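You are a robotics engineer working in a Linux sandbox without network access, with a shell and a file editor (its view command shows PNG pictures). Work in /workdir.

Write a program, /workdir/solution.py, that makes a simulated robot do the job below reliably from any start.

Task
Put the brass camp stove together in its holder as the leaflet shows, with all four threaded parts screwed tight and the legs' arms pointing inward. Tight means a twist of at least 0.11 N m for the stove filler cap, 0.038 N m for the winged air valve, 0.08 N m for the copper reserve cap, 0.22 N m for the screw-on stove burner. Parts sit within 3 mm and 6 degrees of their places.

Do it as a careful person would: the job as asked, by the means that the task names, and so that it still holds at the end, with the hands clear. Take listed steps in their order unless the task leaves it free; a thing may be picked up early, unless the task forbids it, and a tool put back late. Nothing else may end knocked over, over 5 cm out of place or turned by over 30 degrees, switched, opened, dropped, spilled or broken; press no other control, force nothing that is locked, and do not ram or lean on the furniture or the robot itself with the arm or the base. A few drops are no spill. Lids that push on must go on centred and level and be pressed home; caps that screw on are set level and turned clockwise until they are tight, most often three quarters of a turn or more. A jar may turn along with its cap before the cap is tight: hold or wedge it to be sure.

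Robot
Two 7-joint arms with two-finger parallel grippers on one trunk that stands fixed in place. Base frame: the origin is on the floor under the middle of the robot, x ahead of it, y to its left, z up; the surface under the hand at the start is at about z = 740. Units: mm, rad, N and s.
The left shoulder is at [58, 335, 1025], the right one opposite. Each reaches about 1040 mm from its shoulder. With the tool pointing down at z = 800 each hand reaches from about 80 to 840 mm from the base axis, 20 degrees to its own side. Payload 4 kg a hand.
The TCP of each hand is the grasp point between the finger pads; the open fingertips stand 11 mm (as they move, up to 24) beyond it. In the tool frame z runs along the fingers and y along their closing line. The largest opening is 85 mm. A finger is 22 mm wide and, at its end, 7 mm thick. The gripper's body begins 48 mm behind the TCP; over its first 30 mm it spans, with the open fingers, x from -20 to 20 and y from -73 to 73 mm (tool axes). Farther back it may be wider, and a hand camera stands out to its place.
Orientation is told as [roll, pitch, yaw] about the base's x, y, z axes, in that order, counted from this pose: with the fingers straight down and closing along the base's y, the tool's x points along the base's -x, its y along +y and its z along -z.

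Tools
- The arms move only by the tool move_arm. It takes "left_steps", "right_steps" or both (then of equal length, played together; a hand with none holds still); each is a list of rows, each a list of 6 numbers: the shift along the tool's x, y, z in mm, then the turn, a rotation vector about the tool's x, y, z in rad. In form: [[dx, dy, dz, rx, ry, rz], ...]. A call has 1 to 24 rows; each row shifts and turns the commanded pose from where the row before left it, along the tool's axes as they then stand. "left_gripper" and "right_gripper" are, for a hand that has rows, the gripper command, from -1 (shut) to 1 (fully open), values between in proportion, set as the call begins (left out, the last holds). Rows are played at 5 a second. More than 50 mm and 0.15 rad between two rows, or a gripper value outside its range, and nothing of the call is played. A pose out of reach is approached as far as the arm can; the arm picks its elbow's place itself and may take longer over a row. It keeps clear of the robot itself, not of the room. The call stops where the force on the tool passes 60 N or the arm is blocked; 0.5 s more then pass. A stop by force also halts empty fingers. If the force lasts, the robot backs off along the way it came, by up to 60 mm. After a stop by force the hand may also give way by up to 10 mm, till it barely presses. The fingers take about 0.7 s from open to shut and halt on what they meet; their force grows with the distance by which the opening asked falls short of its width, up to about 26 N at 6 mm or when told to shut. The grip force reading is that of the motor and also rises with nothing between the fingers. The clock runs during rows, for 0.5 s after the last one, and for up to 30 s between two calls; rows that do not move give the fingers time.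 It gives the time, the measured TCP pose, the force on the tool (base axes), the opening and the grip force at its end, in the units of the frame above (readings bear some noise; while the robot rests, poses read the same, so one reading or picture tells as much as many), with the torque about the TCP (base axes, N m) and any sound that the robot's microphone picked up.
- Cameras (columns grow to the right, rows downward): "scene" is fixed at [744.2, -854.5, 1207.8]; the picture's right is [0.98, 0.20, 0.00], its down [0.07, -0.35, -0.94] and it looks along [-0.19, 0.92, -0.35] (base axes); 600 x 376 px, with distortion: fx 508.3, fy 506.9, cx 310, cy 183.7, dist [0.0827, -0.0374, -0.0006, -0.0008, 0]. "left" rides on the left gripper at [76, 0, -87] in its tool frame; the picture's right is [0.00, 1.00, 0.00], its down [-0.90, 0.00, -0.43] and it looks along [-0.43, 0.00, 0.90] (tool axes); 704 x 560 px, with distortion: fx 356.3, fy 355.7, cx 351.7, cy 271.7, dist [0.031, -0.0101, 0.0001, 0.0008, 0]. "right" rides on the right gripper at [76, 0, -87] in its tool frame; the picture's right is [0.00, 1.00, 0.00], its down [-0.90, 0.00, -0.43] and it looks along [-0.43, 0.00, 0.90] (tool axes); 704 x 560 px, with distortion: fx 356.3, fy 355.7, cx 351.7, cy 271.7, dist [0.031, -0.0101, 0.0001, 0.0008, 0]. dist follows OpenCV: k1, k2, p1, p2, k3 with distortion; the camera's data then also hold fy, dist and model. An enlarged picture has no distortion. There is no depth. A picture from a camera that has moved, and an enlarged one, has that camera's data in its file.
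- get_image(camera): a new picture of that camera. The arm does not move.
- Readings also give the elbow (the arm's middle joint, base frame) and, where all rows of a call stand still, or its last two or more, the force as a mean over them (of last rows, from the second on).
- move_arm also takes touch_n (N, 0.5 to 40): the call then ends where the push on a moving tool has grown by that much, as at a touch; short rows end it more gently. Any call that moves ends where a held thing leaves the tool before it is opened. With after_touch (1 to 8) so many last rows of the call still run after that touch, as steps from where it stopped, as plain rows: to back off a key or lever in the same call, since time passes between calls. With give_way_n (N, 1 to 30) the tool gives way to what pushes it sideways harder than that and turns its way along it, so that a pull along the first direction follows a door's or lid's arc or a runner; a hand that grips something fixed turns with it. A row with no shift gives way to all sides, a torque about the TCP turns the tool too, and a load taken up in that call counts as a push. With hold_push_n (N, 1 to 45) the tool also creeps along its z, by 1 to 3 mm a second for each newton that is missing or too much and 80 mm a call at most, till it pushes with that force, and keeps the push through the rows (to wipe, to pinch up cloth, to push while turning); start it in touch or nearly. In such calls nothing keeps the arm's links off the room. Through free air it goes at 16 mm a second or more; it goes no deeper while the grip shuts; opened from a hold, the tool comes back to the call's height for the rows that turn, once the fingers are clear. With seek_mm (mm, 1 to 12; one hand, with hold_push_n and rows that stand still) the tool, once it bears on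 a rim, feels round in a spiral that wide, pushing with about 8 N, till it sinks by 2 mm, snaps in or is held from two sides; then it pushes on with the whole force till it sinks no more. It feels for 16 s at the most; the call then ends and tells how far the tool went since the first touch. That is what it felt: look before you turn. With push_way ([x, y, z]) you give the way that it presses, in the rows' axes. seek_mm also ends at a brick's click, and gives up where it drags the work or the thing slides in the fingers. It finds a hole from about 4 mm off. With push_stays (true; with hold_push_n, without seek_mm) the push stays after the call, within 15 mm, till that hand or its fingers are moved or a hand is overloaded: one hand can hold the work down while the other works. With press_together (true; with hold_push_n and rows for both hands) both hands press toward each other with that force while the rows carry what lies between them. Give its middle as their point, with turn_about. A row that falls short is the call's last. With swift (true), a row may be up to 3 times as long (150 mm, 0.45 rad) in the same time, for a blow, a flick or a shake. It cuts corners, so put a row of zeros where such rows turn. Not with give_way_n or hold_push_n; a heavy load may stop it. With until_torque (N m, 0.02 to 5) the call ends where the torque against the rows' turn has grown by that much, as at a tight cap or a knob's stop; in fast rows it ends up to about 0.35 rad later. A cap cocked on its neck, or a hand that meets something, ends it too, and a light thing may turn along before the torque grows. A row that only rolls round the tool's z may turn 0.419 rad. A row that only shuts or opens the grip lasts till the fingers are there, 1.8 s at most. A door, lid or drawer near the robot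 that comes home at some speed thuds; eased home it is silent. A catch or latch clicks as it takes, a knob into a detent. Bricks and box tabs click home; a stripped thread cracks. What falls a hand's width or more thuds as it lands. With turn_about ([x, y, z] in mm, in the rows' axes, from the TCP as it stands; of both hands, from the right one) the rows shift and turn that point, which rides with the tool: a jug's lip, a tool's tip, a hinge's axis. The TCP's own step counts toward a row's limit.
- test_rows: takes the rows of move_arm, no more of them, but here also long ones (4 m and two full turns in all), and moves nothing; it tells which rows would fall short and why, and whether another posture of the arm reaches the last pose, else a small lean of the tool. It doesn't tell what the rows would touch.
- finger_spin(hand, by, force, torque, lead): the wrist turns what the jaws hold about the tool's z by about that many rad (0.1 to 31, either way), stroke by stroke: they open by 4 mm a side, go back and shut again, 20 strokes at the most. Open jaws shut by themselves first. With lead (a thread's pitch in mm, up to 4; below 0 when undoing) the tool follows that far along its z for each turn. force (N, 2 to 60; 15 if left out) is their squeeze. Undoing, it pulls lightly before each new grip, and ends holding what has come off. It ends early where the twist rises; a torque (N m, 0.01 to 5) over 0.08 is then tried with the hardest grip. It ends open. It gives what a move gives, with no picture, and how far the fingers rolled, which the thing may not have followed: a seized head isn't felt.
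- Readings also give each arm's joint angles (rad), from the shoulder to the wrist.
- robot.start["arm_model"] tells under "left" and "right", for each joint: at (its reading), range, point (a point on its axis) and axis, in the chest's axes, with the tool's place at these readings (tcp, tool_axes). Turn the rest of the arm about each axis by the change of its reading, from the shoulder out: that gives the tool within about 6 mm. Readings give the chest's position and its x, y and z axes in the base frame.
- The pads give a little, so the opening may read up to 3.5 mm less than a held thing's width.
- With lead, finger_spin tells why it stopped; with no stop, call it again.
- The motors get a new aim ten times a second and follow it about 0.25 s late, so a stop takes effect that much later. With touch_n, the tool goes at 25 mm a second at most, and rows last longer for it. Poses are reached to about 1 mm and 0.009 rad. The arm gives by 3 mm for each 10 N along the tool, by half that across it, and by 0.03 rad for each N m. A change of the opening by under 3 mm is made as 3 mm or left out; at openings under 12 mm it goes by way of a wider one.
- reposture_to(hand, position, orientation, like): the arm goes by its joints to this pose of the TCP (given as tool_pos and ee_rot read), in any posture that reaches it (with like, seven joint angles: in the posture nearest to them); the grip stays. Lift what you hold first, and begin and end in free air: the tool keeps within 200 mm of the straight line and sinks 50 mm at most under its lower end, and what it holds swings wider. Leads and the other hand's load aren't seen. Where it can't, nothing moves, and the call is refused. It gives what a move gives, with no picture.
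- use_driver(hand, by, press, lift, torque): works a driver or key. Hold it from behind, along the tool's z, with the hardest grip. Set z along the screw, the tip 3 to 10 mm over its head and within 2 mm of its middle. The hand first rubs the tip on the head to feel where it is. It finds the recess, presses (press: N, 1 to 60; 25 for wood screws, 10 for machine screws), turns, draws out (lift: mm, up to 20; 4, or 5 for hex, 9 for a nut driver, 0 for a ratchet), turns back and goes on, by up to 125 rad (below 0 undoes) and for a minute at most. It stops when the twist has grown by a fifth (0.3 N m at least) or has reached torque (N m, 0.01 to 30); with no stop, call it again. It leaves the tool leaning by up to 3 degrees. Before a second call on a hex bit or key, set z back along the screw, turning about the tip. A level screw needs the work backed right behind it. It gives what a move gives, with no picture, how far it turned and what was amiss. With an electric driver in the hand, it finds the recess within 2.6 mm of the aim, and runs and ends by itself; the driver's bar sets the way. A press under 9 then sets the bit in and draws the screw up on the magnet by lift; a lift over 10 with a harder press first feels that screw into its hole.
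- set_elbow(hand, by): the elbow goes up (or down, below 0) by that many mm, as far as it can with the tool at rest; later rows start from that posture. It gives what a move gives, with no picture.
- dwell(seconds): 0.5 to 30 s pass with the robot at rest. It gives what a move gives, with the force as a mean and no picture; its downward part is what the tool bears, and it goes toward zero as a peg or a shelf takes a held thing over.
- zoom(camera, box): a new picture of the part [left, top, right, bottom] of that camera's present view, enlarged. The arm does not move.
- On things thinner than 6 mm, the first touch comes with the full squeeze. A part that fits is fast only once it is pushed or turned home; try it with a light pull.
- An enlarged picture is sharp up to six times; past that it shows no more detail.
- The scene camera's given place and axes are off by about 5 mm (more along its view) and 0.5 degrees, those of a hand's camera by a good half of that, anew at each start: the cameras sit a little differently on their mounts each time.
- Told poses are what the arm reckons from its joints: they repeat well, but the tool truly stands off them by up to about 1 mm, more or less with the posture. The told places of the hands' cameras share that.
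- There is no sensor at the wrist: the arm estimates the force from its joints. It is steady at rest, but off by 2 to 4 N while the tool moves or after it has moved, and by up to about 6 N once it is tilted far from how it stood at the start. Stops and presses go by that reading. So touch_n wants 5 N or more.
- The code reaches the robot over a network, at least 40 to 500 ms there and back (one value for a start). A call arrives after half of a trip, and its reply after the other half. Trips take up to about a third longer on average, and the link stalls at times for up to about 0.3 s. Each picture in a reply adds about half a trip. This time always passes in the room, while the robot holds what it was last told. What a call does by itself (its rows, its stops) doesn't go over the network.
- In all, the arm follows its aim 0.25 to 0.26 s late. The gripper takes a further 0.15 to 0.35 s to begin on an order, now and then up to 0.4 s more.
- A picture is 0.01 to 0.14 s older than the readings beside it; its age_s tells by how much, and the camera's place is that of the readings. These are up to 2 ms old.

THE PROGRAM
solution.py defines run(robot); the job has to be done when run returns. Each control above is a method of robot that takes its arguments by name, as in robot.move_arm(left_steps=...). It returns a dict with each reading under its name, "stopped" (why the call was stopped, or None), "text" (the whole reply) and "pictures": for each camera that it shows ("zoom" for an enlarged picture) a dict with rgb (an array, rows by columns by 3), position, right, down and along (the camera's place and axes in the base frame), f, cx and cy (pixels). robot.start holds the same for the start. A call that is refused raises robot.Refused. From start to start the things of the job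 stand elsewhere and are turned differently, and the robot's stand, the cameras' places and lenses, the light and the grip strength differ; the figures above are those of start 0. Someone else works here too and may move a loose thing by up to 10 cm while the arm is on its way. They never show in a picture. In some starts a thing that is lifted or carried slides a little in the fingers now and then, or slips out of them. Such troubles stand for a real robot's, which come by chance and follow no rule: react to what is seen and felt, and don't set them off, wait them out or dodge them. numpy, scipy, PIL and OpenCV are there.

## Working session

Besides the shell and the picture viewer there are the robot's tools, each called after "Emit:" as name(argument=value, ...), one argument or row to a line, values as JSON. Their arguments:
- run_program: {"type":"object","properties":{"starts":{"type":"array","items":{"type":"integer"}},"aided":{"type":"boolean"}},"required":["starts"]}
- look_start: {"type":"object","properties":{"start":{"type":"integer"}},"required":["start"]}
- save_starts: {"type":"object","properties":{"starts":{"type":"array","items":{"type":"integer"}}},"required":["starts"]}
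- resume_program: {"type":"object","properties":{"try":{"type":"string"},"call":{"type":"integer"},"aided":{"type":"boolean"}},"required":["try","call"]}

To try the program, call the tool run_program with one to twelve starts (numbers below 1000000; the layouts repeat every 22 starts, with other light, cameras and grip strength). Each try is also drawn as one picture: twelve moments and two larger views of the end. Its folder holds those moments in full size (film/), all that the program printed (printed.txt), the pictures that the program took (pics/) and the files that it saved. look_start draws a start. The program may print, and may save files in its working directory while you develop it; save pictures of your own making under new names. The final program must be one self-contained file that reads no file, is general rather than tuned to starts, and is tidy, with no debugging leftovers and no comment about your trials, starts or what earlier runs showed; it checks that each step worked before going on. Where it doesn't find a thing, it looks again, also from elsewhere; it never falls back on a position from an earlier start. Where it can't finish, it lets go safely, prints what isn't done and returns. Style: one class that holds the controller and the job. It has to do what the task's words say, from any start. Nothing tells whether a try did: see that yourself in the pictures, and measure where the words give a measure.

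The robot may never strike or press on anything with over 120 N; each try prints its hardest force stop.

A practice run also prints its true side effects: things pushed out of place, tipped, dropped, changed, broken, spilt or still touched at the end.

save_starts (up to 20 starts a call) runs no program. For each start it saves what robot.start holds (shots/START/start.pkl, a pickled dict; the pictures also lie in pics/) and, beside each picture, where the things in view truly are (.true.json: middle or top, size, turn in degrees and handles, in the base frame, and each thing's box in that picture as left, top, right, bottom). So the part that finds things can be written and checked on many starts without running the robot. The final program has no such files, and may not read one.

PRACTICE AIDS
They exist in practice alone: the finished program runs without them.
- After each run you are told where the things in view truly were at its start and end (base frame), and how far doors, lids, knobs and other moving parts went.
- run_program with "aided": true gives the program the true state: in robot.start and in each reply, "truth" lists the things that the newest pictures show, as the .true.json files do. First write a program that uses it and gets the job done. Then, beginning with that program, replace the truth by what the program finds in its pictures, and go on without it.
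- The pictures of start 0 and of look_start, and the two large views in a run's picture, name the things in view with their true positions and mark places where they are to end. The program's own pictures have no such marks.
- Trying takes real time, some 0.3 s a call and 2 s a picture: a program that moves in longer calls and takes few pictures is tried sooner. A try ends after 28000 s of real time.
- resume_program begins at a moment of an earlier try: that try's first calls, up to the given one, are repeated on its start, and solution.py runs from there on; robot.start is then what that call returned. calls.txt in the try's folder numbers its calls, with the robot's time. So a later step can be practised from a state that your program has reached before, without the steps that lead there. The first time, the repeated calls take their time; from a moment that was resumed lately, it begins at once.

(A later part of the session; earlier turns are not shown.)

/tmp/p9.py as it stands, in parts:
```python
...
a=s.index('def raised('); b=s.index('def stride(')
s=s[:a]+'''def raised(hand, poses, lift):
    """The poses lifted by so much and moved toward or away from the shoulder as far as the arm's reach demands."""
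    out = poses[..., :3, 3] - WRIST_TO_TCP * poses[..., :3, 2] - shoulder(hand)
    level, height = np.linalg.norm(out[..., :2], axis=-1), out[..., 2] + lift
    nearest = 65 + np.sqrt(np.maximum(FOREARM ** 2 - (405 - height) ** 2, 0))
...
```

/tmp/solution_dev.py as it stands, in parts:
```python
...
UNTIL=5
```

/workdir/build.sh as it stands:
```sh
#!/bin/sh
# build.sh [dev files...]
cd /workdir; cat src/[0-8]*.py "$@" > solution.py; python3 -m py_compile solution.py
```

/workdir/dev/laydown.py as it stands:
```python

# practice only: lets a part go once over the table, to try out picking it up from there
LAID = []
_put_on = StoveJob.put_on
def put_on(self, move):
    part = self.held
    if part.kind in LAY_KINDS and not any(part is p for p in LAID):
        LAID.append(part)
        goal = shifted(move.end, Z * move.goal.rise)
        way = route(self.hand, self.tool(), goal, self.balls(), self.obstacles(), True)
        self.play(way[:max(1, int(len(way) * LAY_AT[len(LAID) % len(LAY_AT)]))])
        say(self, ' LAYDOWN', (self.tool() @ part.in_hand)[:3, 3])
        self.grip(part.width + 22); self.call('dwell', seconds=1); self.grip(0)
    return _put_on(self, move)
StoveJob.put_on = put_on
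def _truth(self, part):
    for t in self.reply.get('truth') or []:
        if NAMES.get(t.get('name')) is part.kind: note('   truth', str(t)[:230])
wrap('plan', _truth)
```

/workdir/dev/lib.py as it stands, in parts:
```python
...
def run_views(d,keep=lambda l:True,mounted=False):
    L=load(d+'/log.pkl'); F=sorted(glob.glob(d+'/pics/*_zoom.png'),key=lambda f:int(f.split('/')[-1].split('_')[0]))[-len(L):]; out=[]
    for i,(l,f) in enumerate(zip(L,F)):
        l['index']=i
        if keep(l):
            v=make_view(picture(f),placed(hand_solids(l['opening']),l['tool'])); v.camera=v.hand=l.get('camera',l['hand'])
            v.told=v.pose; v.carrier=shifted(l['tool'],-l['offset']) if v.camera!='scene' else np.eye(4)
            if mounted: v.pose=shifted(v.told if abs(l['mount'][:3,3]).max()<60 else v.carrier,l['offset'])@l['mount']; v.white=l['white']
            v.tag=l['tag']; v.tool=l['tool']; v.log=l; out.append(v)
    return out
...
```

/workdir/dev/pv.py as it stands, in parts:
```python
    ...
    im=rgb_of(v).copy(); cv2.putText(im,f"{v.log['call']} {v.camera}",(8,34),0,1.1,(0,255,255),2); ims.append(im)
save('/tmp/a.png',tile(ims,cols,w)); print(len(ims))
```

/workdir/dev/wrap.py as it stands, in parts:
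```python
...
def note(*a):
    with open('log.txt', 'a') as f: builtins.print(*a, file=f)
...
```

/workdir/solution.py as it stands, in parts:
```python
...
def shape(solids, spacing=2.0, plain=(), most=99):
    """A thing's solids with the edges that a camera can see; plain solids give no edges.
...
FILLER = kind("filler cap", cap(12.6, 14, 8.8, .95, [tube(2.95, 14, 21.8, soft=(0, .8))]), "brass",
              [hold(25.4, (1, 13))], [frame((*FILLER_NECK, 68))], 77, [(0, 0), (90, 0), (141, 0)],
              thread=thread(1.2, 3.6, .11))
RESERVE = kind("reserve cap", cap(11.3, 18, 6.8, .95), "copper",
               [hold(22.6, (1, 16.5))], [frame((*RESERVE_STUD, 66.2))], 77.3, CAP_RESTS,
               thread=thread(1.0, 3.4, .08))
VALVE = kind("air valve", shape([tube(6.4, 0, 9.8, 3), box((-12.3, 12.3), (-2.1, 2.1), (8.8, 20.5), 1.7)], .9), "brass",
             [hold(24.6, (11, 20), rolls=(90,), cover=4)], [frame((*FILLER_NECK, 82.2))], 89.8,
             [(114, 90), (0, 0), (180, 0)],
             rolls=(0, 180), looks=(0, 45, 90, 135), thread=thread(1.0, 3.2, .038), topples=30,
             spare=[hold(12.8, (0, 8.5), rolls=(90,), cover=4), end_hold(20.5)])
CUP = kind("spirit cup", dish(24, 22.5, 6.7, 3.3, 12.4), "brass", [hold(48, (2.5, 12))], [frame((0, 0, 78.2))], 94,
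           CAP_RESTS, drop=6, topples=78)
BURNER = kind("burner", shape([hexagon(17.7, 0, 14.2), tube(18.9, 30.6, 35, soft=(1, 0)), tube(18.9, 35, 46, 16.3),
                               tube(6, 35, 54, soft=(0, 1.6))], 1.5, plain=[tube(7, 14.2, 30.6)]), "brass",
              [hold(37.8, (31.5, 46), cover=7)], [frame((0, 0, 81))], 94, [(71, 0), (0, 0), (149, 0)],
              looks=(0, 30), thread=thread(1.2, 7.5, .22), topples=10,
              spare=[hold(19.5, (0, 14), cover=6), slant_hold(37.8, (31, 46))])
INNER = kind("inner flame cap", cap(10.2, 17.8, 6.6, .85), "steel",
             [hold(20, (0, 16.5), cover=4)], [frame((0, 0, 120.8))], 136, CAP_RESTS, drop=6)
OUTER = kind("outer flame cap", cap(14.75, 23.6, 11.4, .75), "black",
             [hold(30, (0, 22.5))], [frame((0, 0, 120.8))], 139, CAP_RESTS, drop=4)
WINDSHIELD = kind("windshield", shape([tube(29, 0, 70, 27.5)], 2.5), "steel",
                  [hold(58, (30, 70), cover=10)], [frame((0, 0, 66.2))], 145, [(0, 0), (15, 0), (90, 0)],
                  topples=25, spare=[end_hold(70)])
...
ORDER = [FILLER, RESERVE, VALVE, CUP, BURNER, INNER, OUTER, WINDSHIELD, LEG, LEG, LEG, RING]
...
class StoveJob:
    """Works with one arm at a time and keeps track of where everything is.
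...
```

Emit:
run_program(
  starts=[20,21,70,60,61,62,63,67,73,75,77,81],
)

```text
start 20: the program ran to its end; ended at 1530 s after 895 calls; force stops 0; side effects: none; picture: runs/035_start20/film.png
truly, at the start (base frame, mm): spirit cup middle [387.0, -109.0, 746.0], turned -65.0 degrees; inner flame cap middle [727.0, 106.0, 749.0], turned -136.0 degrees; black outer flame cap middle [590.0, -282.0, 752.0], turned 67.0 degrees; stove windshield middle [532.0, 227.0, 787.0], turned 20.0 degrees; stove leg middle [462.0, 287.0, 820.0], turned 179.0 degrees; stove leg middle [461.0, 237.0, 820.0], turned 179.0 degrees; stove leg middle [459.0, 187.0, 820.0], turned 179.0 degrees; iron pot ring middle [649.0, 233.0, 768.0], turned -91.0 degrees; stove filler cap middle [412.0, 40.0, 751.0], turned 44.0 degrees; winged air valve middle [410.0, -244.0, 746.0], turned 100.0 degrees; copper reserve cap middle [517.0, -93.0, 761.0], turned 139.0 degrees; screw-on stove burner middle [440.0, 114.0, 758.0], turned 172.0 degrees; stove frame board middle [559.0, 235.0, 756.0], turned -91.0 degrees; stove burner board middle [576.0, -141.0, 751.0], turned -89.0 degrees; brass stove body middle [597.0, 34.0, 796.0], turned -90.0 degrees
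truly, at the end (base frame, mm): spirit cup middle [591.0, 40.0, 833.0], turned -66.0 degrees; inner flame cap middle [590.0, 40.0, 879.0], turned -151.0 degrees; black outer flame cap middle [590.0, 41.0, 882.0], turned 141.0 degrees; stove windshield middle [591.0, 40.0, 850.0], turned 80.0 degrees; stove leg middle [646.0, 39.0, 851.0], turned 0.0 degrees; stove leg middle [562.0, 88.0, 851.0], turned 119.0 degrees; stove leg middle [561.0, -9.0, 851.0], turned -120.0 degrees; iron pot ring middle [590.0, 39.0, 914.0], turned -30.0 degrees; stove filler cap middle [545.0, 40.0, 828.0], turned 82.0 degrees; winged air valve middle [545.0, 40.0, 842.0], turned -136.0 degrees; copper reserve cap middle [613.0, 79.0, 824.0], turned 164.0 degrees; screw-on stove burner middle [590.0, 40.0, 857.0], turned 142.0 degrees; stove frame board middle [559.0, 235.0, 756.0], turned -91.0 degrees
Setback with the burner: it slipped in the fingers.
The stove is put together.

start 21: the program ran to its end; ended at 1852 s after 885 calls; force stops 0; side effects: none; picture: runs/035_start21/film.png
truly, at the start (base frame, mm): spirit cup middle [404.0, 116.0, 746.0], turned 74.0 degrees; inner flame cap middle [568.0, -91.0, 761.0], turned -19.0 degrees; black outer flame cap middle [489.0, 14.0, 752.0], turned 98.0 degrees; stove windshield middle [361.0, 298.0, 775.0], turned 65.0 degrees; stove leg middle [458.0, 286.0, 820.0], turned -178.0 degrees; stove leg middle [459.0, 236.0, 820.0], turned -178.0 degrees; stove leg middle [461.0, 186.0, 820.0], turned -178.0 degrees; iron pot ring middle [648.0, 241.0, 768.0], turned -88.0 degrees; stove filler cap middle [430.0, -248.0, 751.0], turned -135.0 degrees; winged air valve middle [674.0, -277.0, 746.0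], turned 139.0 degrees; copper reserve cap middle [465.0, 63.0, 749.0], turned -175.0 degrees; screw-on stove burner middle [380.0, -142.0, 758.0], turned 57.0 degrees; brass stove body middle [597.0, 34.0, 796.0], turned -90.0 degrees; stove burner board middle [565.0, -145.0, 751.0], turned -91.0 degrees; stove frame board middle [558.0, 239.0, 756.0], turned -88.0 degrees
truly, at the end (base frame, mm): spirit cup middle [589.0, 41.0, 833.0], turned -1.0 degrees; black outer flame cap middle [590.0, 41.0, 882.0], turned 128.0 degrees; stove windshield middle [589.0, 41.0, 850.0], turned 51.0 degrees; stove leg middle [646.0, 41.0, 851.0], turned 0.0 degrees; stove leg middle [562.0, 89.0, 851.0], turned 120.0 degrees; stove leg middle [562.0, -8.0, 851.0], turned -120.0 degrees; iron pot ring middle [591.0, 41.0, 914.0], turned -30.0 degrees; stove filler cap middle [545.0, 41.0, 828.0], turned -85.0 degrees; winged air valve middle [545.0, 41.0, 842.0], turned -151.0 degrees; copper reserve cap middle [613.0, 80.0, 824.0], turned 177.0 degrees; stove frame board middle [558.0, 239.0, 756.0], turned -88.0 degrees
The stove is put together.

start 70: the program ran to its end; ended at 1664 s after 950 calls; force stops 0; side effects: none; picture: runs/035_start70/film.png
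truly, at the start (base frame, mm): spirit cup middle [485.0, 147.0, 758.0], turned 116.0 degrees; inner flame cap middle [805.0, 61.0, 749.0], turned -164.0 degrees; black outer flame cap middle [751.0, 105.0, 752.0], turned 57.0 degrees; stove windshield middle [530.0, -126.0, 775.0], turned -38.0 degrees; stove leg middle [416.0, 116.0, 820.0], turned -137.0 degrees; stove leg middle [450.0, 80.0, 820.0], turned -137.0 degrees; stove leg middle [484.0, 43.0, 820.0], turned -137.0 degrees; iron pot ring middle [589.0, 207.0, 768.0], turned -47.0 degrees; stove filler cap middle [686.0, -269.0, 751.0], turned -49.0 degrees; winged air valve middle [596.0, -74.0, 746.0], turned 159.0 degrees; copper reserve cap middle [803.0, -17.0, 761.0], turned 8.0 degrees; screw-on stove burner middle [911.0, -171.0, 757.0], turned 46.0 degrees; stove frame board middle [523.0, 146.0, 756.0], turned -47.0 degrees; brass stove body middle [681.0, 22.0, 796.0], turned -45.0 degrees
truly, at the end (base frame, mm): spirit cup middle [672.0, 21.0, 833.0], turned -65.0 degrees; inner flame cap middle [672.0, 21.0, 879.0], turned -134.0 degrees; black outer flame cap middle [672.0, 21.0, 882.0], turned 42.0 degrees; stove windshield middle [672.0, 22.0, 850.0], turned -23.0 degrees; stove leg middle [712.0, 61.0, 851.0], turned 45.0 degrees; stove leg middle [618.0, 36.0, 851.0], turned 165.0 degrees; stove leg middle [686.0, -32.0, 851.0], turned -75.0 degrees; iron pot ring middle [672.0, 21.0, 914.0], turned -165.0 degrees; stove filler cap middle [640.0, -10.0, 828.0], turned -18.0 degrees; winged air valve middle [640.0, -10.0, 842.0], turned -135.0 degrees; copper reserve cap middle [660.0, 65.0, 824.0], turned -3.0 degrees
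The stove is put together.

start 60: the program ran to its end; ended at 1487 s after 962 calls; force stops 0; side effects: none; picture: runs/035_start60/film.png
truly, at the start (base frame, mm): spirit cup middle [368.0, -14.0, 746.0], turned -116.0 degrees; inner flame cap middle [461.0, -61.0, 749.0], turned -123.0 degrees; black outer flame cap middle [655.0, -260.0, 757.0], turned -35.0 degrees; stove windshield middle [356.0, 186.0, 787.0], turned -47.0 degrees; stove leg middle [303.0, 150.0, 820.0], turned -137.0 degrees; stove leg middle [337.0, 114.0, 820.0], turned -137.0 degrees; stove leg middle [372.0, 77.0, 820.0], turned -137.0 degrees; iron pot ring middle [474.0, 243.0, 768.0], turned -47.0 degrees; stove filler cap middle [776.0, -187.0, 751.0], turned -38.0 degrees; winged air valve middle [692.0, 137.0, 746.0], turned -33.0 degrees; copper reserve cap middle [509.0, -17.0, 749.0], turned -21.0 degrees; screw-on stove burner middle [424.0, 9.0, 757.0], turned 166.0 degrees; brass stove body middle [575.0, 57.0, 796.0], turned -45.0 degrees; stove frame board middle [409.0, 181.0, 756.0], turned -47.0 degrees; stove burner board middle [702.0, -102.0, 751.0], turned -44.0 degrees
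truly, at the end (base frame, mm): spirit cup middle [566.0, 57.0, 833.0], turned -33.0 degrees; inner flame cap middle [565.0, 57.0, 879.0], turned -155.0 degrees; black outer flame cap middle [566.0, 57.0, 882.0], turned 11.0 degrees; stove windshield middle [566.0, 56.0, 850.0], turned -137.0 degrees; stove leg middle [606.0, 96.0, 851.0], turned 44.0 degrees; stove leg middle [512.0, 71.0, 851.0], turned 164.0 degrees; stove leg middle [580.0, 2.0, 851.0], turned -76.0 degrees; iron pot ring middle [566.0, 56.0, 914.0], turned -106.0 degrees; stove filler cap middle [534.0, 25.0, 828.0], turned 10.0 degrees; winged air valve middle [534.0, 25.0, 842.0], turned -170.0 degrees; copper reserve cap middle [555.0, 100.0, 824.0], turned -109.0 degrees; screw-on stove burner middle [566.0, 57.0, 857.0], turned -139.0 degrees; light switch rocker middle [802.0, 660.0, 1193.0], turned to 7.0 degrees (shut -7.0, open 7.0); stove frame board middle [409.0, 181.0, 756.0], turned -47.0 degrees
truly, parts that move: light switch rocker turns from -7 (shut) to 7 (open) degrees: 7 at the start, 7 to 7 on the way, 7 at the end; door lever turns from 0 (shut) to 40 (open) degrees: -0 at the start, -0 to -0 on the way, -0 at the end
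The stove is put together.

start 61: the program ran to its end; ended at 1429 s after 914 calls; force stops 0; side effects: none; picture: runs/035_start61/film.png
truly, at the start (base frame, mm): spirit cup middle [374.0, -33.0, 746.0], turned 174.0 degrees; inner flame cap middle [693.0, -90.0, 749.0], turned 135.0 degrees; black outer flame cap middle [660.0, 30.0, 752.0], turned 31.0 degrees; stove windshield middle [496.0, 179.0, 787.0], turned 172.0 degrees; stove leg middle [428.0, 234.0, 820.0], turned 176.0 degrees; stove leg middle [424.0, 184.0, 820.0], turned 176.0 degrees; stove leg middle [421.0, 134.0, 820.0], turned 176.0 degrees; iron pot ring middle [612.0, 171.0, 768.0], turned -94.0 degrees; stove filler cap middle [445.0, -63.0, 751.0], turned 117.0 degrees; winged air valve middle [359.0, -173.0, 758.0], turned 31.0 degrees; copper reserve cap middle [423.0, -253.0, 761.0], turned -70.0 degrees; screw-on stove burner middle [674.0, -299.0, 757.0], turned 54.0 degrees; stove frame board middle [522.0, 177.0, 756.0], turned -94.0 degrees; stove burner board middle [469.0, -239.0, 751.0], turned -90.0 degrees; brass stove body middle [547.0, -16.0, 796.0], turned -90.0 degrees
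truly, at the end (base frame, mm): spirit cup middle [540.0, -11.0, 833.0], turned 128.0 degrees; inner flame cap middle [540.0, -11.0, 879.0], turned 105.0 degrees; black outer flame cap middle [540.0, -11.0, 882.0], turned -13.0 degrees; stove windshield middle [540.0, -10.0, 850.0], turned 172.0 degrees; stove leg middle [596.0, -10.0, 851.0], turned 0.0 degrees; stove leg middle [512.0, 38.0, 851.0], turned 119.0 degrees; stove leg middle [512.0, -59.0, 851.0], turned -120.0 degrees; iron pot ring middle [541.0, -12.0, 914.0], turned -30.0 degrees; stove filler cap middle [495.0, -10.0, 828.0], turned -168.0 degrees; winged air valve middle [495.0, -10.0, 842.0], turned 15.0 degrees; copper reserve cap middle [563.0, 29.0, 824.0], turned -35.0 degrees; screw-on stove burner middle [540.0, -10.0, 857.0], turned -72.0 degrees; stove burner board middle [469.0, -239.0, 751.0], turned -90.0 degrees
Setback with the reserve cap: it is no longer where it was.
The stove is put together.

start 62: the program ran to its end; ended at 1529 s after 945 calls; force stops 0; side effects: none; picture: runs/035_start62/film.png
truly, at the start (base frame, mm): spirit cup middle [423.0, 21.0, 746.0], turned -54.0 degrees; inner flame cap middle [699.0, -182.0, 749.0], turned -32.0 degrees; black outer flame cap middle [626.0, -211.0, 752.0], turned 33.0 degrees; stove windshield middle [371.0, 273.0, 787.0], turned 113.0 degrees; stove leg middle [315.0, 228.0, 820.0], turned -139.0 degrees; stove leg middle [348.0, 190.0, 820.0], turned -139.0 degrees; stove leg middle [381.0, 153.0, 820.0], turned -139.0 degrees; iron pot ring middle [491.0, 313.0, 768.0], turned -49.0 degrees; stove filler cap middle [457.0, -25.0, 751.0], turned 135.0 degrees; winged air valve middle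 [706.0, 218.0, 746.0], turned 70.0 degrees; copper reserve cap middle [479.0, -76.0, 749.0], turned -38.0 degrees; screw-on stove burner middle [802.0, 40.0, 769.0], turned -103.0 degrees; stove frame board middle [423.0, 255.0, 756.0], turned -49.0 degrees; brass stove body middle [575.0, 128.0, 796.0], turned -45.0 degrees; stove leaflet middle [792.0, 366.0, 873.0], turned -56.0 degrees
truly, at the end (base frame, mm): spirit cup middle [565.0, 127.0, 833.0], turned 37.0 degrees; inner flame cap middle [565.0, 128.0, 879.0], turned -62.0 degrees; black outer flame cap middle [566.0, 127.0, 882.0], turned 63.0 degrees; stove windshield middle [565.0, 127.0, 850.0], turned 141.0 degrees; stove leg middle [605.0, 166.0, 851.0], turned 45.0 degrees; stove leg middle [511.0, 141.0, 851.0], turned 164.0 degrees; stove leg middle [580.0, 73.0, 851.0], turned -75.0 degrees; iron pot ring middle [566.0, 126.0, 914.0], turned -45.0 degrees; stove filler cap middle [534.0, 95.0, 828.0], turned 133.0 degrees; winged air valve middle [534.0, 95.0, 842.0], turned -180.0 degrees; copper reserve cap middle [554.0, 170.0, 824.0], turned -5.0 degrees; stove frame board middle [422.0, 255.0, 756.0], turned -49.0 degrees
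The stove is put together.

start 63: the program ran to its end; ended at 1509 s after 970 calls; force stops 0; side effects: none; picture: runs/035_start63/film.png
truly, at the start (base frame, mm): spirit cup middle [410.0, 160.0, 758.0], turned 57.0 degrees; inner flame cap middle [845.0, -94.0, 749.0], turned 81.0 degrees; black outer flame cap middle [588.0, -233.0, 752.0], turned -50.0 degrees; stove windshield middle [435.0, -30.0, 775.0], turned 47.0 degrees; stove leg middle [331.0, 150.0, 820.0], turned -133.0 degrees; stove leg middle [367.0, 116.0, 820.0], turned -133.0 degrees; stove leg middle [404.0, 82.0, 820.0], turned -133.0 degrees; iron pot ring middle [496.0, 253.0, 768.0], turned -43.0 degrees; stove filler cap middle [489.0, -151.0, 751.0], turned -176.0 degrees; winged air valve middle [553.0, -206.0, 746.0], turned -43.0 degrees; copper reserve cap middle [761.0, 28.0, 761.0], turned 40.0 degrees; screw-on stove burner middle [630.0, -106.0, 769.0], turned 100.0 degrees; stove frame board middle [434.0, 187.0, 756.0], turned -43.0 degrees; brass stove body middle [575.0, 57.0, 796.0], turned -45.0 degrees; stove leaflet middle [754.0, 318.0, 873.0], turned -42.0 degrees; stove burner board middle [681.0, -79.0, 751.0], turned -43.0 degrees
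truly, at the end (base frame, mm): spirit cup middle [566.0, 56.0, 833.0], turned -3.0 degrees; black outer flame cap middle [565.0, 57.0, 882.0], turned -21.0 degrees; stove windshield middle [566.0, 57.0, 850.0], turned 46.0 degrees; stove leg middle [605.0, 96.0, 851.0], turned 44.0 degrees; stove leg middle [512.0, 71.0, 851.0], turned 164.0 degrees; stove leg middle [580.0, 3.0, 851.0], turned -76.0 degrees; iron pot ring middle [566.0, 56.0, 914.0], turned -105.0 degrees; stove filler cap middle [534.0, 25.0, 828.0], turned -168.0 degrees; winged air valve middle [534.0, 25.0, 842.0], turned -150.0 degrees; screw-on stove burner middle [566.0, 57.0, 857.0], turned -8.0 degrees; light switch rocker middle [802.0, 660.0, 1193.0], turned to 7.0 degrees (shut -7.0, open 7.0); stove frame board middle [434.0, 187.0, 756.0], turned -43.0 degrees; stove leaflet middle [754.0, 318.0, 873.0], turned -42.0 degrees
truly, parts that move: light switch rocker turns from -7 (shut) to 7 (open) degrees: 7 at the start, 7 to 7 on the way, 7 at the end
The stove is put together.

start 67: the program ran to its end; ended at 1568 s after 958 calls; force stops 0; side effects: none; picture: runs/035_start67/film.png
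truly, at the start (base frame, mm): spirit cup middle [422.0, -60.0, 746.0], turned -157.0 degrees; inner flame cap middle [646.0, -144.0, 761.0], turned 150.0 degrees; black outer flame cap middle [582.0, -272.0, 755.0], turned 135.0 degrees; stove windshield middle [374.0, 190.0, 787.0], turned -48.0 degrees; stove leg middle [321.0, 154.0, 820.0], turned -138.0 degrees; stove leg middle [355.0, 118.0, 820.0], turned -138.0 degrees; stove leg middle [388.0, 81.0, 820.0], turned -138.0 degrees; iron pot ring middle [493.0, 245.0, 768.0], turned -48.0 degrees; stove filler cap middle [494.0, -11.0, 751.0], turned -109.0 degrees; winged air valve middle [767.0, 53.0, 746.0], turned -84.0 degrees; copper reserve cap middle [739.0, 4.0, 751.0], turned -32.0 degrees; screw-on stove burner middle [444.0, -126.0, 757.0], turned 154.0 degrees; stove frame board middle [427.0, 184.0, 756.0], turned -48.0 degrees; brass stove body middle [575.0, 57.0, 796.0], turned -45.0 degrees; stove burner board middle [691.0, -148.0, 751.0], turned -34.0 degrees
truly, at the end (base frame, mm): spirit cup middle [565.0, 56.0, 833.0], turned -142.0 degrees; inner flame cap middle [565.0, 56.0, 879.0], turned 108.0 degrees; black outer flame cap middle [565.0, 56.0, 882.0], turned 101.0 degrees; stove windshield middle [566.0, 57.0, 850.0], turned -78.0 degrees; stove leg middle [605.0, 95.0, 851.0], turned 45.0 degrees; stove leg middle [511.0, 70.0, 851.0], turned 165.0 degrees; stove leg middle [579.0, 2.0, 851.0], turned -75.0 degrees; iron pot ring middle [565.0, 56.0, 914.0], turned 14.0 degrees; stove filler cap middle [533.0, 24.0, 828.0], turned 160.0 degrees; winged air valve middle [533.0, 24.0, 842.0], turned -150.0 degrees; copper reserve cap middle [554.0, 99.0, 824.0], turned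 -30.0 degrees; screw-on stove burner middle [565.0, 56.0, 857.0], turned 99.0 degrees; stove frame board middle [427.0, 184.0, 756.0], turned -48.0 degrees
The stove is put together.

start 73: the program ran to its end; ended at 1940 s after 1025 calls; force stops 0; side effects: none; picture: runs/035_start73/film.png
truly, at the start (base frame, mm): spirit cup middle [586.0, -17.0, 746.0], turned 163.0 degrees; inner flame cap middle [705.0, -168.0, 761.0], turned 90.0 degrees; black outer flame cap middle [979.0, -23.0, 752.0], turned -133.0 degrees; stove windshield middle [529.0, 168.0, 787.0], turned 54.0 degrees; stove leg middle [467.0, 127.0, 820.0], turned -132.0 degrees; stove leg middle [504.0, 93.0, 820.0], turned -132.0 degrees; stove leg middle [541.0, 60.0, 820.0], turned -132.0 degrees; iron pot ring middle [631.0, 233.0, 768.0], turned -42.0 degrees; stove filler cap middle [861.0, 103.0, 751.0], turned 158.0 degrees; winged air valve middle [698.0, -267.0, 746.0], turned -168.0 degrees; copper reserve cap middle [959.0, -143.0, 749.0], turned 11.0 degrees; screw-on stove burner middle [627.0, -130.0, 757.0], turned 56.0 degrees; stove frame board middle [571.0, 166.0, 756.0], turned -42.0 degrees
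truly, at the end (base frame, mm): spirit cup middle [708.0, 57.0, 833.0], turned -168.0 degrees; inner flame cap middle [707.0, 57.0, 879.0], turned 48.0 degrees; black outer flame cap middle [706.0, 57.0, 882.0], turned -42.0 degrees; stove windshield middle [708.0, 56.0, 850.0], turned 113.0 degrees; stove leg middle [747.0, 95.0, 851.0], turned 44.0 degrees; stove leg middle [653.0, 72.0, 851.0], turned 164.0 degrees; stove leg middle [721.0, 2.0, 851.0], turned -75.0 degrees; iron pot ring middle [707.0, 57.0, 914.0], turned 15.0 degrees; stove filler cap middle [675.0, 25.0, 828.0], turned 151.0 degrees; winged air valve middle [675.0, 25.0, 842.0], turned 134.0 degrees; screw-on stove burner middle [707.0, 57.0, 857.0], turned -77.0 degrees
Setback with the burner: it is no longer where it was.
The stove is put together.

start 75: the program ran to its end; ended at 1691 s after 996 calls; force stops 0; side effects: none; picture: runs/035_start75/film.png
truly, at the start (base frame, mm): spirit cup middle [441.0, 25.0, 746.0], turned 123.0 degrees; inner flame cap middle [652.0, -190.0, 749.0], turned -11.0 degrees; black outer flame cap middle [775.0, -36.0, 764.0], turned -123.0 degrees; stove windshield middle [475.0, 229.0, 787.0], turned -43.0 degrees; stove leg middle [425.0, 189.0, 820.0], turned -133.0 degrees; stove leg middle [462.0, 155.0, 820.0], turned -133.0 degrees; stove leg middle [498.0, 121.0, 820.0], turned -133.0 degrees; iron pot ring middle [589.0, 294.0, 768.0], turned -43.0 degrees; stove filler cap middle [491.0, -20.0, 751.0], turned -119.0 degrees; winged air valve middle [741.0, -235.0, 746.0], turned 72.0 degrees; copper reserve cap middle [693.0, -83.0, 761.0], turned 128.0 degrees; screw-on stove burner middle [588.0, -52.0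, 757.0], turned -148.0 degrees; stove frame board middle [528.0, 227.0, 756.0], turned -43.0 degrees; stove burner board middle [753.0, -82.0, 751.0], turned -44.0 degrees; brass stove body middle [681.0, 93.0, 796.0], turned -45.0 degrees
truly, at the end (base frame, mm): spirit cup middle [672.0, 93.0, 833.0], turned -175.0 degrees; inner flame cap middle [673.0, 92.0, 879.0], turned -27.0 degrees; black outer flame cap middle [672.0, 93.0, 882.0], turned -78.0 degrees; stove windshield middle [671.0, 92.0, 850.0], turned -104.0 degrees; stove leg middle [712.0, 131.0, 851.0], turned 44.0 degrees; stove leg middle [618.0, 107.0, 851.0], turned 164.0 degrees; stove leg middle [686.0, 38.0, 851.0], turned -76.0 degrees; iron pot ring middle [672.0, 92.0, 914.0], turned -46.0 degrees; stove filler cap middle [640.0, 60.0, 828.0], turned -38.0 degrees; winged air valve middle [640.0, 60.0, 842.0], turned -15.0 degrees; copper reserve cap middle [661.0, 136.0, 824.0], turned 107.0 degrees; screw-on stove burner middle [672.0, 92.0, 857.0], turned 152.0 degrees; stove frame board middle [528.0, 227.0, 756.0], turned -43.0 degrees
Setback with the filler cap: it is no longer where it was.
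The stove is put together.

start 77: the program ran to its end; ended at 1593 s after 966 calls; force stops 0; side effects: none; picture: runs/035_start77/film.png
truly, at the start (base frame, mm): spirit cup middle [473.0, 99.0, 758.0], turned -132.0 degrees; inner flame cap middle [785.0, -292.0, 761.0], turned 41.0 degrees; black outer flame cap middle [711.0, -376.0, 752.0], turned -9.0 degrees; stove windshield middle [384.0, -47.0, 782.0], turned -143.0 degrees; stove leg middle [432.0, 25.0, 820.0], turned -130.0 degrees; stove leg middle [471.0, -7.0, 820.0], turned -130.0 degrees; stove leg middle [509.0, -39.0, 820.0], turned -130.0 degrees; iron pot ring middle [591.0, 138.0, 768.0], turned -40.0 degrees; stove filler cap middle [629.0, -286.0, 751.0], turned 42.0 degrees; winged air valve middle [562.0, -89.0, 746.0], turned 56.0 degrees; copper reserve cap middle [530.0, -141.0, 749.0], turned 61.0 degrees; screw-on stove burner middle [950.0, -184.0, 757.0], turned 119.0 degrees; brass stove body middle [681.0, -49.0, 796.0], turned -45.0 degrees; stove frame board middle [533.0, 69.0, 756.0], turned -40.0 degrees; stove burner board middle [816.0, -176.0, 751.0], turned -45.0 degrees
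truly, at the end (base frame, mm): spirit cup middle [672.0, -49.0, 833.0], turned 167.0 degrees; inner flame cap middle [672.0, -49.0, 879.0], turned 71.0 degrees; black outer flame cap middle [672.0, -49.0, 882.0], turned -54.0 degrees; stove windshield middle [672.0, -49.0, 850.0], turned 90.0 degrees; stove leg middle [712.0, -10.0, 851.0], turned 44.0 degrees; stove leg middle [618.0, -35.0, 851.0], turned 164.0 degrees; stove leg middle [686.0, -104.0, 851.0], turned -75.0 degrees; iron pot ring middle [672.0, -48.0, 914.0], turned -46.0 degrees; stove filler cap middle [640.0, -81.0, 828.0], turned 44.0 degrees; winged air valve middle [640.0, -81.0, 842.0], turned 45.0 degrees; copper reserve cap middle [661.0, -6.0, 824.0], turned 83.0 degrees; screw-on stove burner middle [672.0, -49.0, 857.0], turned -13.0 degrees; door lever middle [715.0, 801.0, 1021.0], turned to -0.0 degrees (shut 0.0, open 40.0)
truly, parts that move: door lever turns from 0 (shut) to 40 (open) degrees: -0 at the start, -0 to -0 on the way, -0 at the end
The stove is put together.

start 81: the program ran to its end; ended at 1490 s after 931 calls; force stops 0; side effects: none; picture: runs/035_start81/film.png
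truly, at the start (base frame, mm): spirit cup middle [514.0, -67.0, 746.0], turned 133.0 degrees; inner flame cap middle [643.0, -211.0, 749.0], turned -171.0 degrees; black outer flame cap middle [809.0, -144.0, 764.0], turned 53.0 degrees; stove windshield middle [393.0, 5.0, 782.0], turned -61.0 degrees; stove leg middle [382.0, 132.0, 820.0], turned -132.0 degrees; stove leg middle [419.0, 99.0, 820.0], turned -132.0 degrees; stove leg middle [456.0, 65.0, 820.0], turned -132.0 degrees; iron pot ring middle [545.0, 239.0, 768.0], turned -42.0 degrees; stove filler cap middle [855.0, -25.0, 763.0], turned -153.0 degrees; winged air valve middle [698.0, 173.0, 746.0], turned -130.0 degrees; copper reserve cap middle [798.0, 35.0, 761.0], turned 104.0 degrees; screw-on stove burner middle [750.0, -243.0, 757.0], turned -165.0 degrees; stove frame board middle [485.0, 172.0, 756.0], turned -42.0 degrees; brass stove body middle [645.0, 57.0, 796.0], turned -45.0 degrees
truly, at the end (base frame, mm): spirit cup middle [637.0, 57.0, 833.0], turned 161.0 degrees; black outer flame cap middle [637.0, 57.0, 882.0], turned 83.0 degrees; stove windshield middle [636.0, 56.0, 850.0], turned -28.0 degrees; stove leg middle [676.0, 95.0, 851.0], turned 44.0 degrees; stove leg middle [583.0, 71.0, 851.0], turned 164.0 degrees; stove leg middle [650.0, 3.0, 851.0], turned -76.0 degrees; iron pot ring middle [637.0, 56.0, 914.0], turned -45.0 degrees; stove filler cap middle [604.0, 25.0, 828.0], turned 133.0 degrees; winged air valve middle [604.0, 25.0, 842.0], turned 180.0 degrees; screw-on stove burner middle [636.0, 56.0, 857.0], turned -107.0 degrees
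The stove is put together.
```

```bash
cd /workdir; cp solution.py dev/solution_035.py; cat > /tmp/ends.py <<'EOF'
import cv2,glob,sys,numpy as np
ims=[]
for d in sorted(glob.glob(f'/workdir/runs/{sys.argv[1]}_start*'),key=lambda d:int(d.split('start')[1])):
    F=sorted(glob.glob(d+'/pics/*_zoom.png'),key=lambda f:int(f.split('/')[-1].split('_')[0]))
    row=[]
    for f in F[-2:]:
        im=cv2.imread(f); h,w=im.shape[:2]; im=im[:,(w-h)//2:(w+h)//2]
        row.append((255*(cv2.resize(im,(250,250),interpolation=cv2.INTER_AREA)/255)**.75).astype(np.uint8))
    im=np.hstack(row).copy(); cv2.putText(im,d.split('start')[1],(6,24),0,.8,(0,255,255),2); ims.append(im)
ims+=[0*ims[0]]*(-len(ims)%3)
cv2.imwrite('/tmp/a.png',np.vstack([np.hstack(ims[i:i+3]) for i in range(0,len(ims),3)]))
EOF
python3 /tmp/ends.py 035; head -5 runs/035_start20/calls.txt | cut -c1-200; grep -il "crack\|thud" runs/035_*/calls.txt
```

```text
1 3.2 s move_arm
2 4.9 s move_arm
3 6.1 s dwell
4 6.3 s zoom
5 8.3 s move_arm
```

View /tmp/a.png

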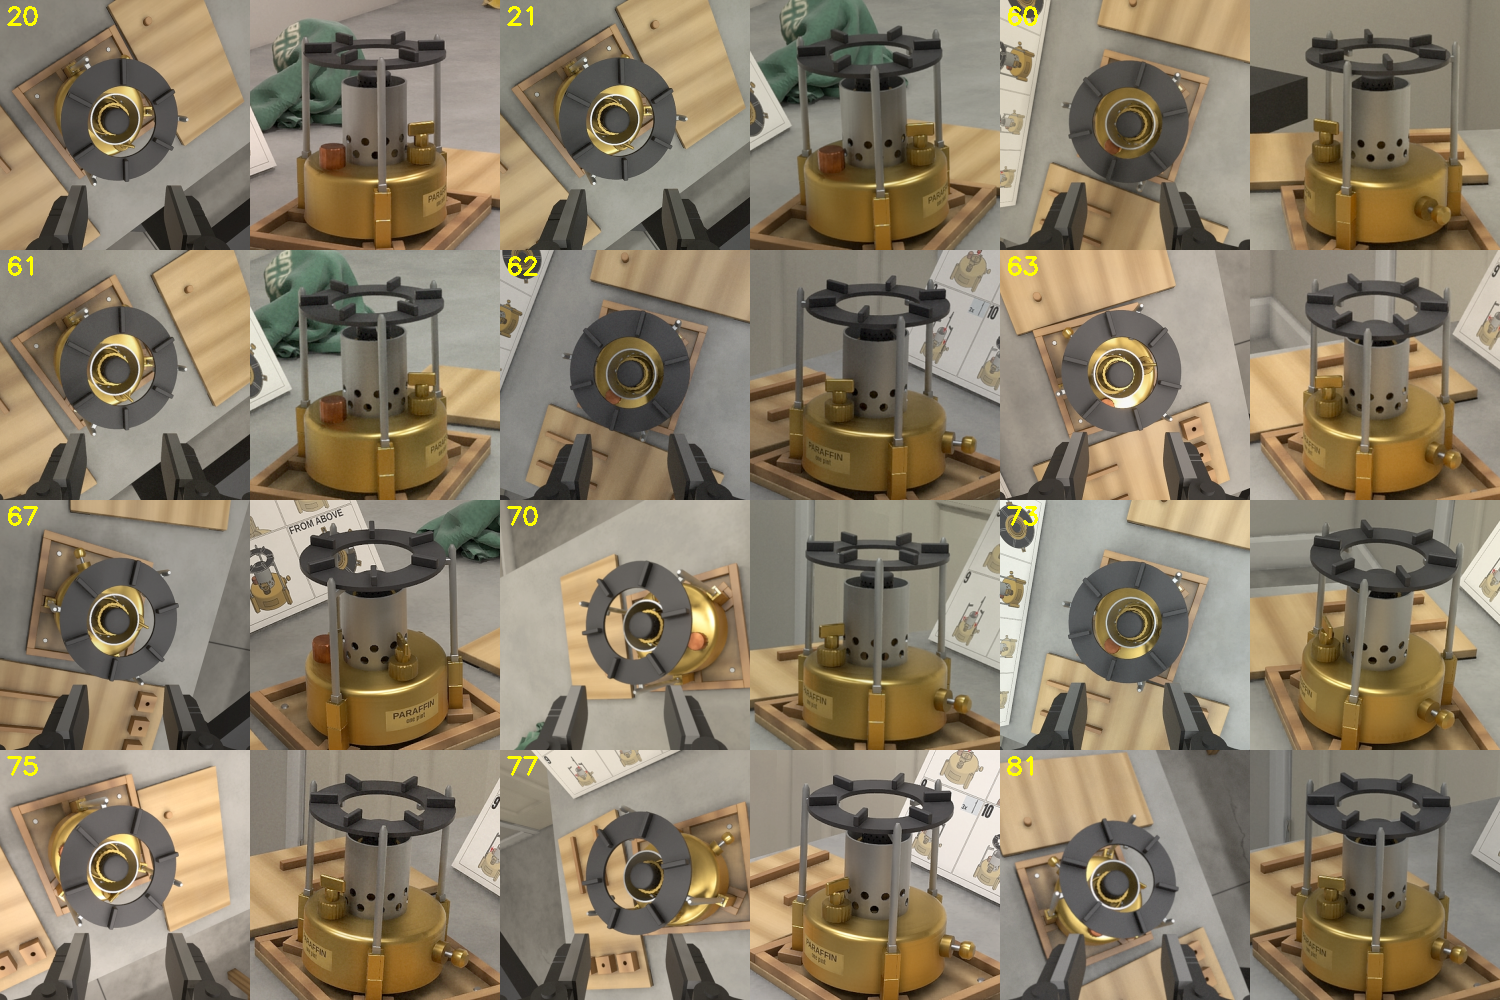

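```bash
cd /workdir
cat > dev/laymix.py <<'EOF'

# practice only: three kinds of part per start are let go once in mid-carry
_init = StoveJob.__init__
def init(self, robot):
    global LAY_KINDS, LAY_AT, UNTIL
    _init(self, robot)
    rng = np.random.default_rng(int(robot.start['pictures']['scene']['rgb'].sum()))
    pool = [FILLER, RESERVE, VALVE, CUP, BURNER, INNER, OUTER, WINDSHIELD]
    LAY_KINDS = [pool[i] for i in rng.choice(8, 3, replace=False, p=np.array([2, 2, 1, 3, 1, 3, 3, 3]) / 18)]
    LAY_AT = list(rng.uniform(.15, 1, 3)); UNTIL = 1 + max(ORDER.index(k) for k in LAY_KINDS)
    note('LAY', [k.name for k in LAY_KINDS])
StoveJob.__init__ = init
TIME_LIMIT = 3000; STOP_AT_SETBACK = 9
EOF
./build.sh dev/wrap.py dev/laydown.py dev/laymix.py; tail -3 solution.py
```

```text
    note('LAY', [k.name for k in LAY_KINDS])
StoveJob.__init__ = init
TIME_LIMIT = 3000; STOP_AT_SETBACK = 9
```

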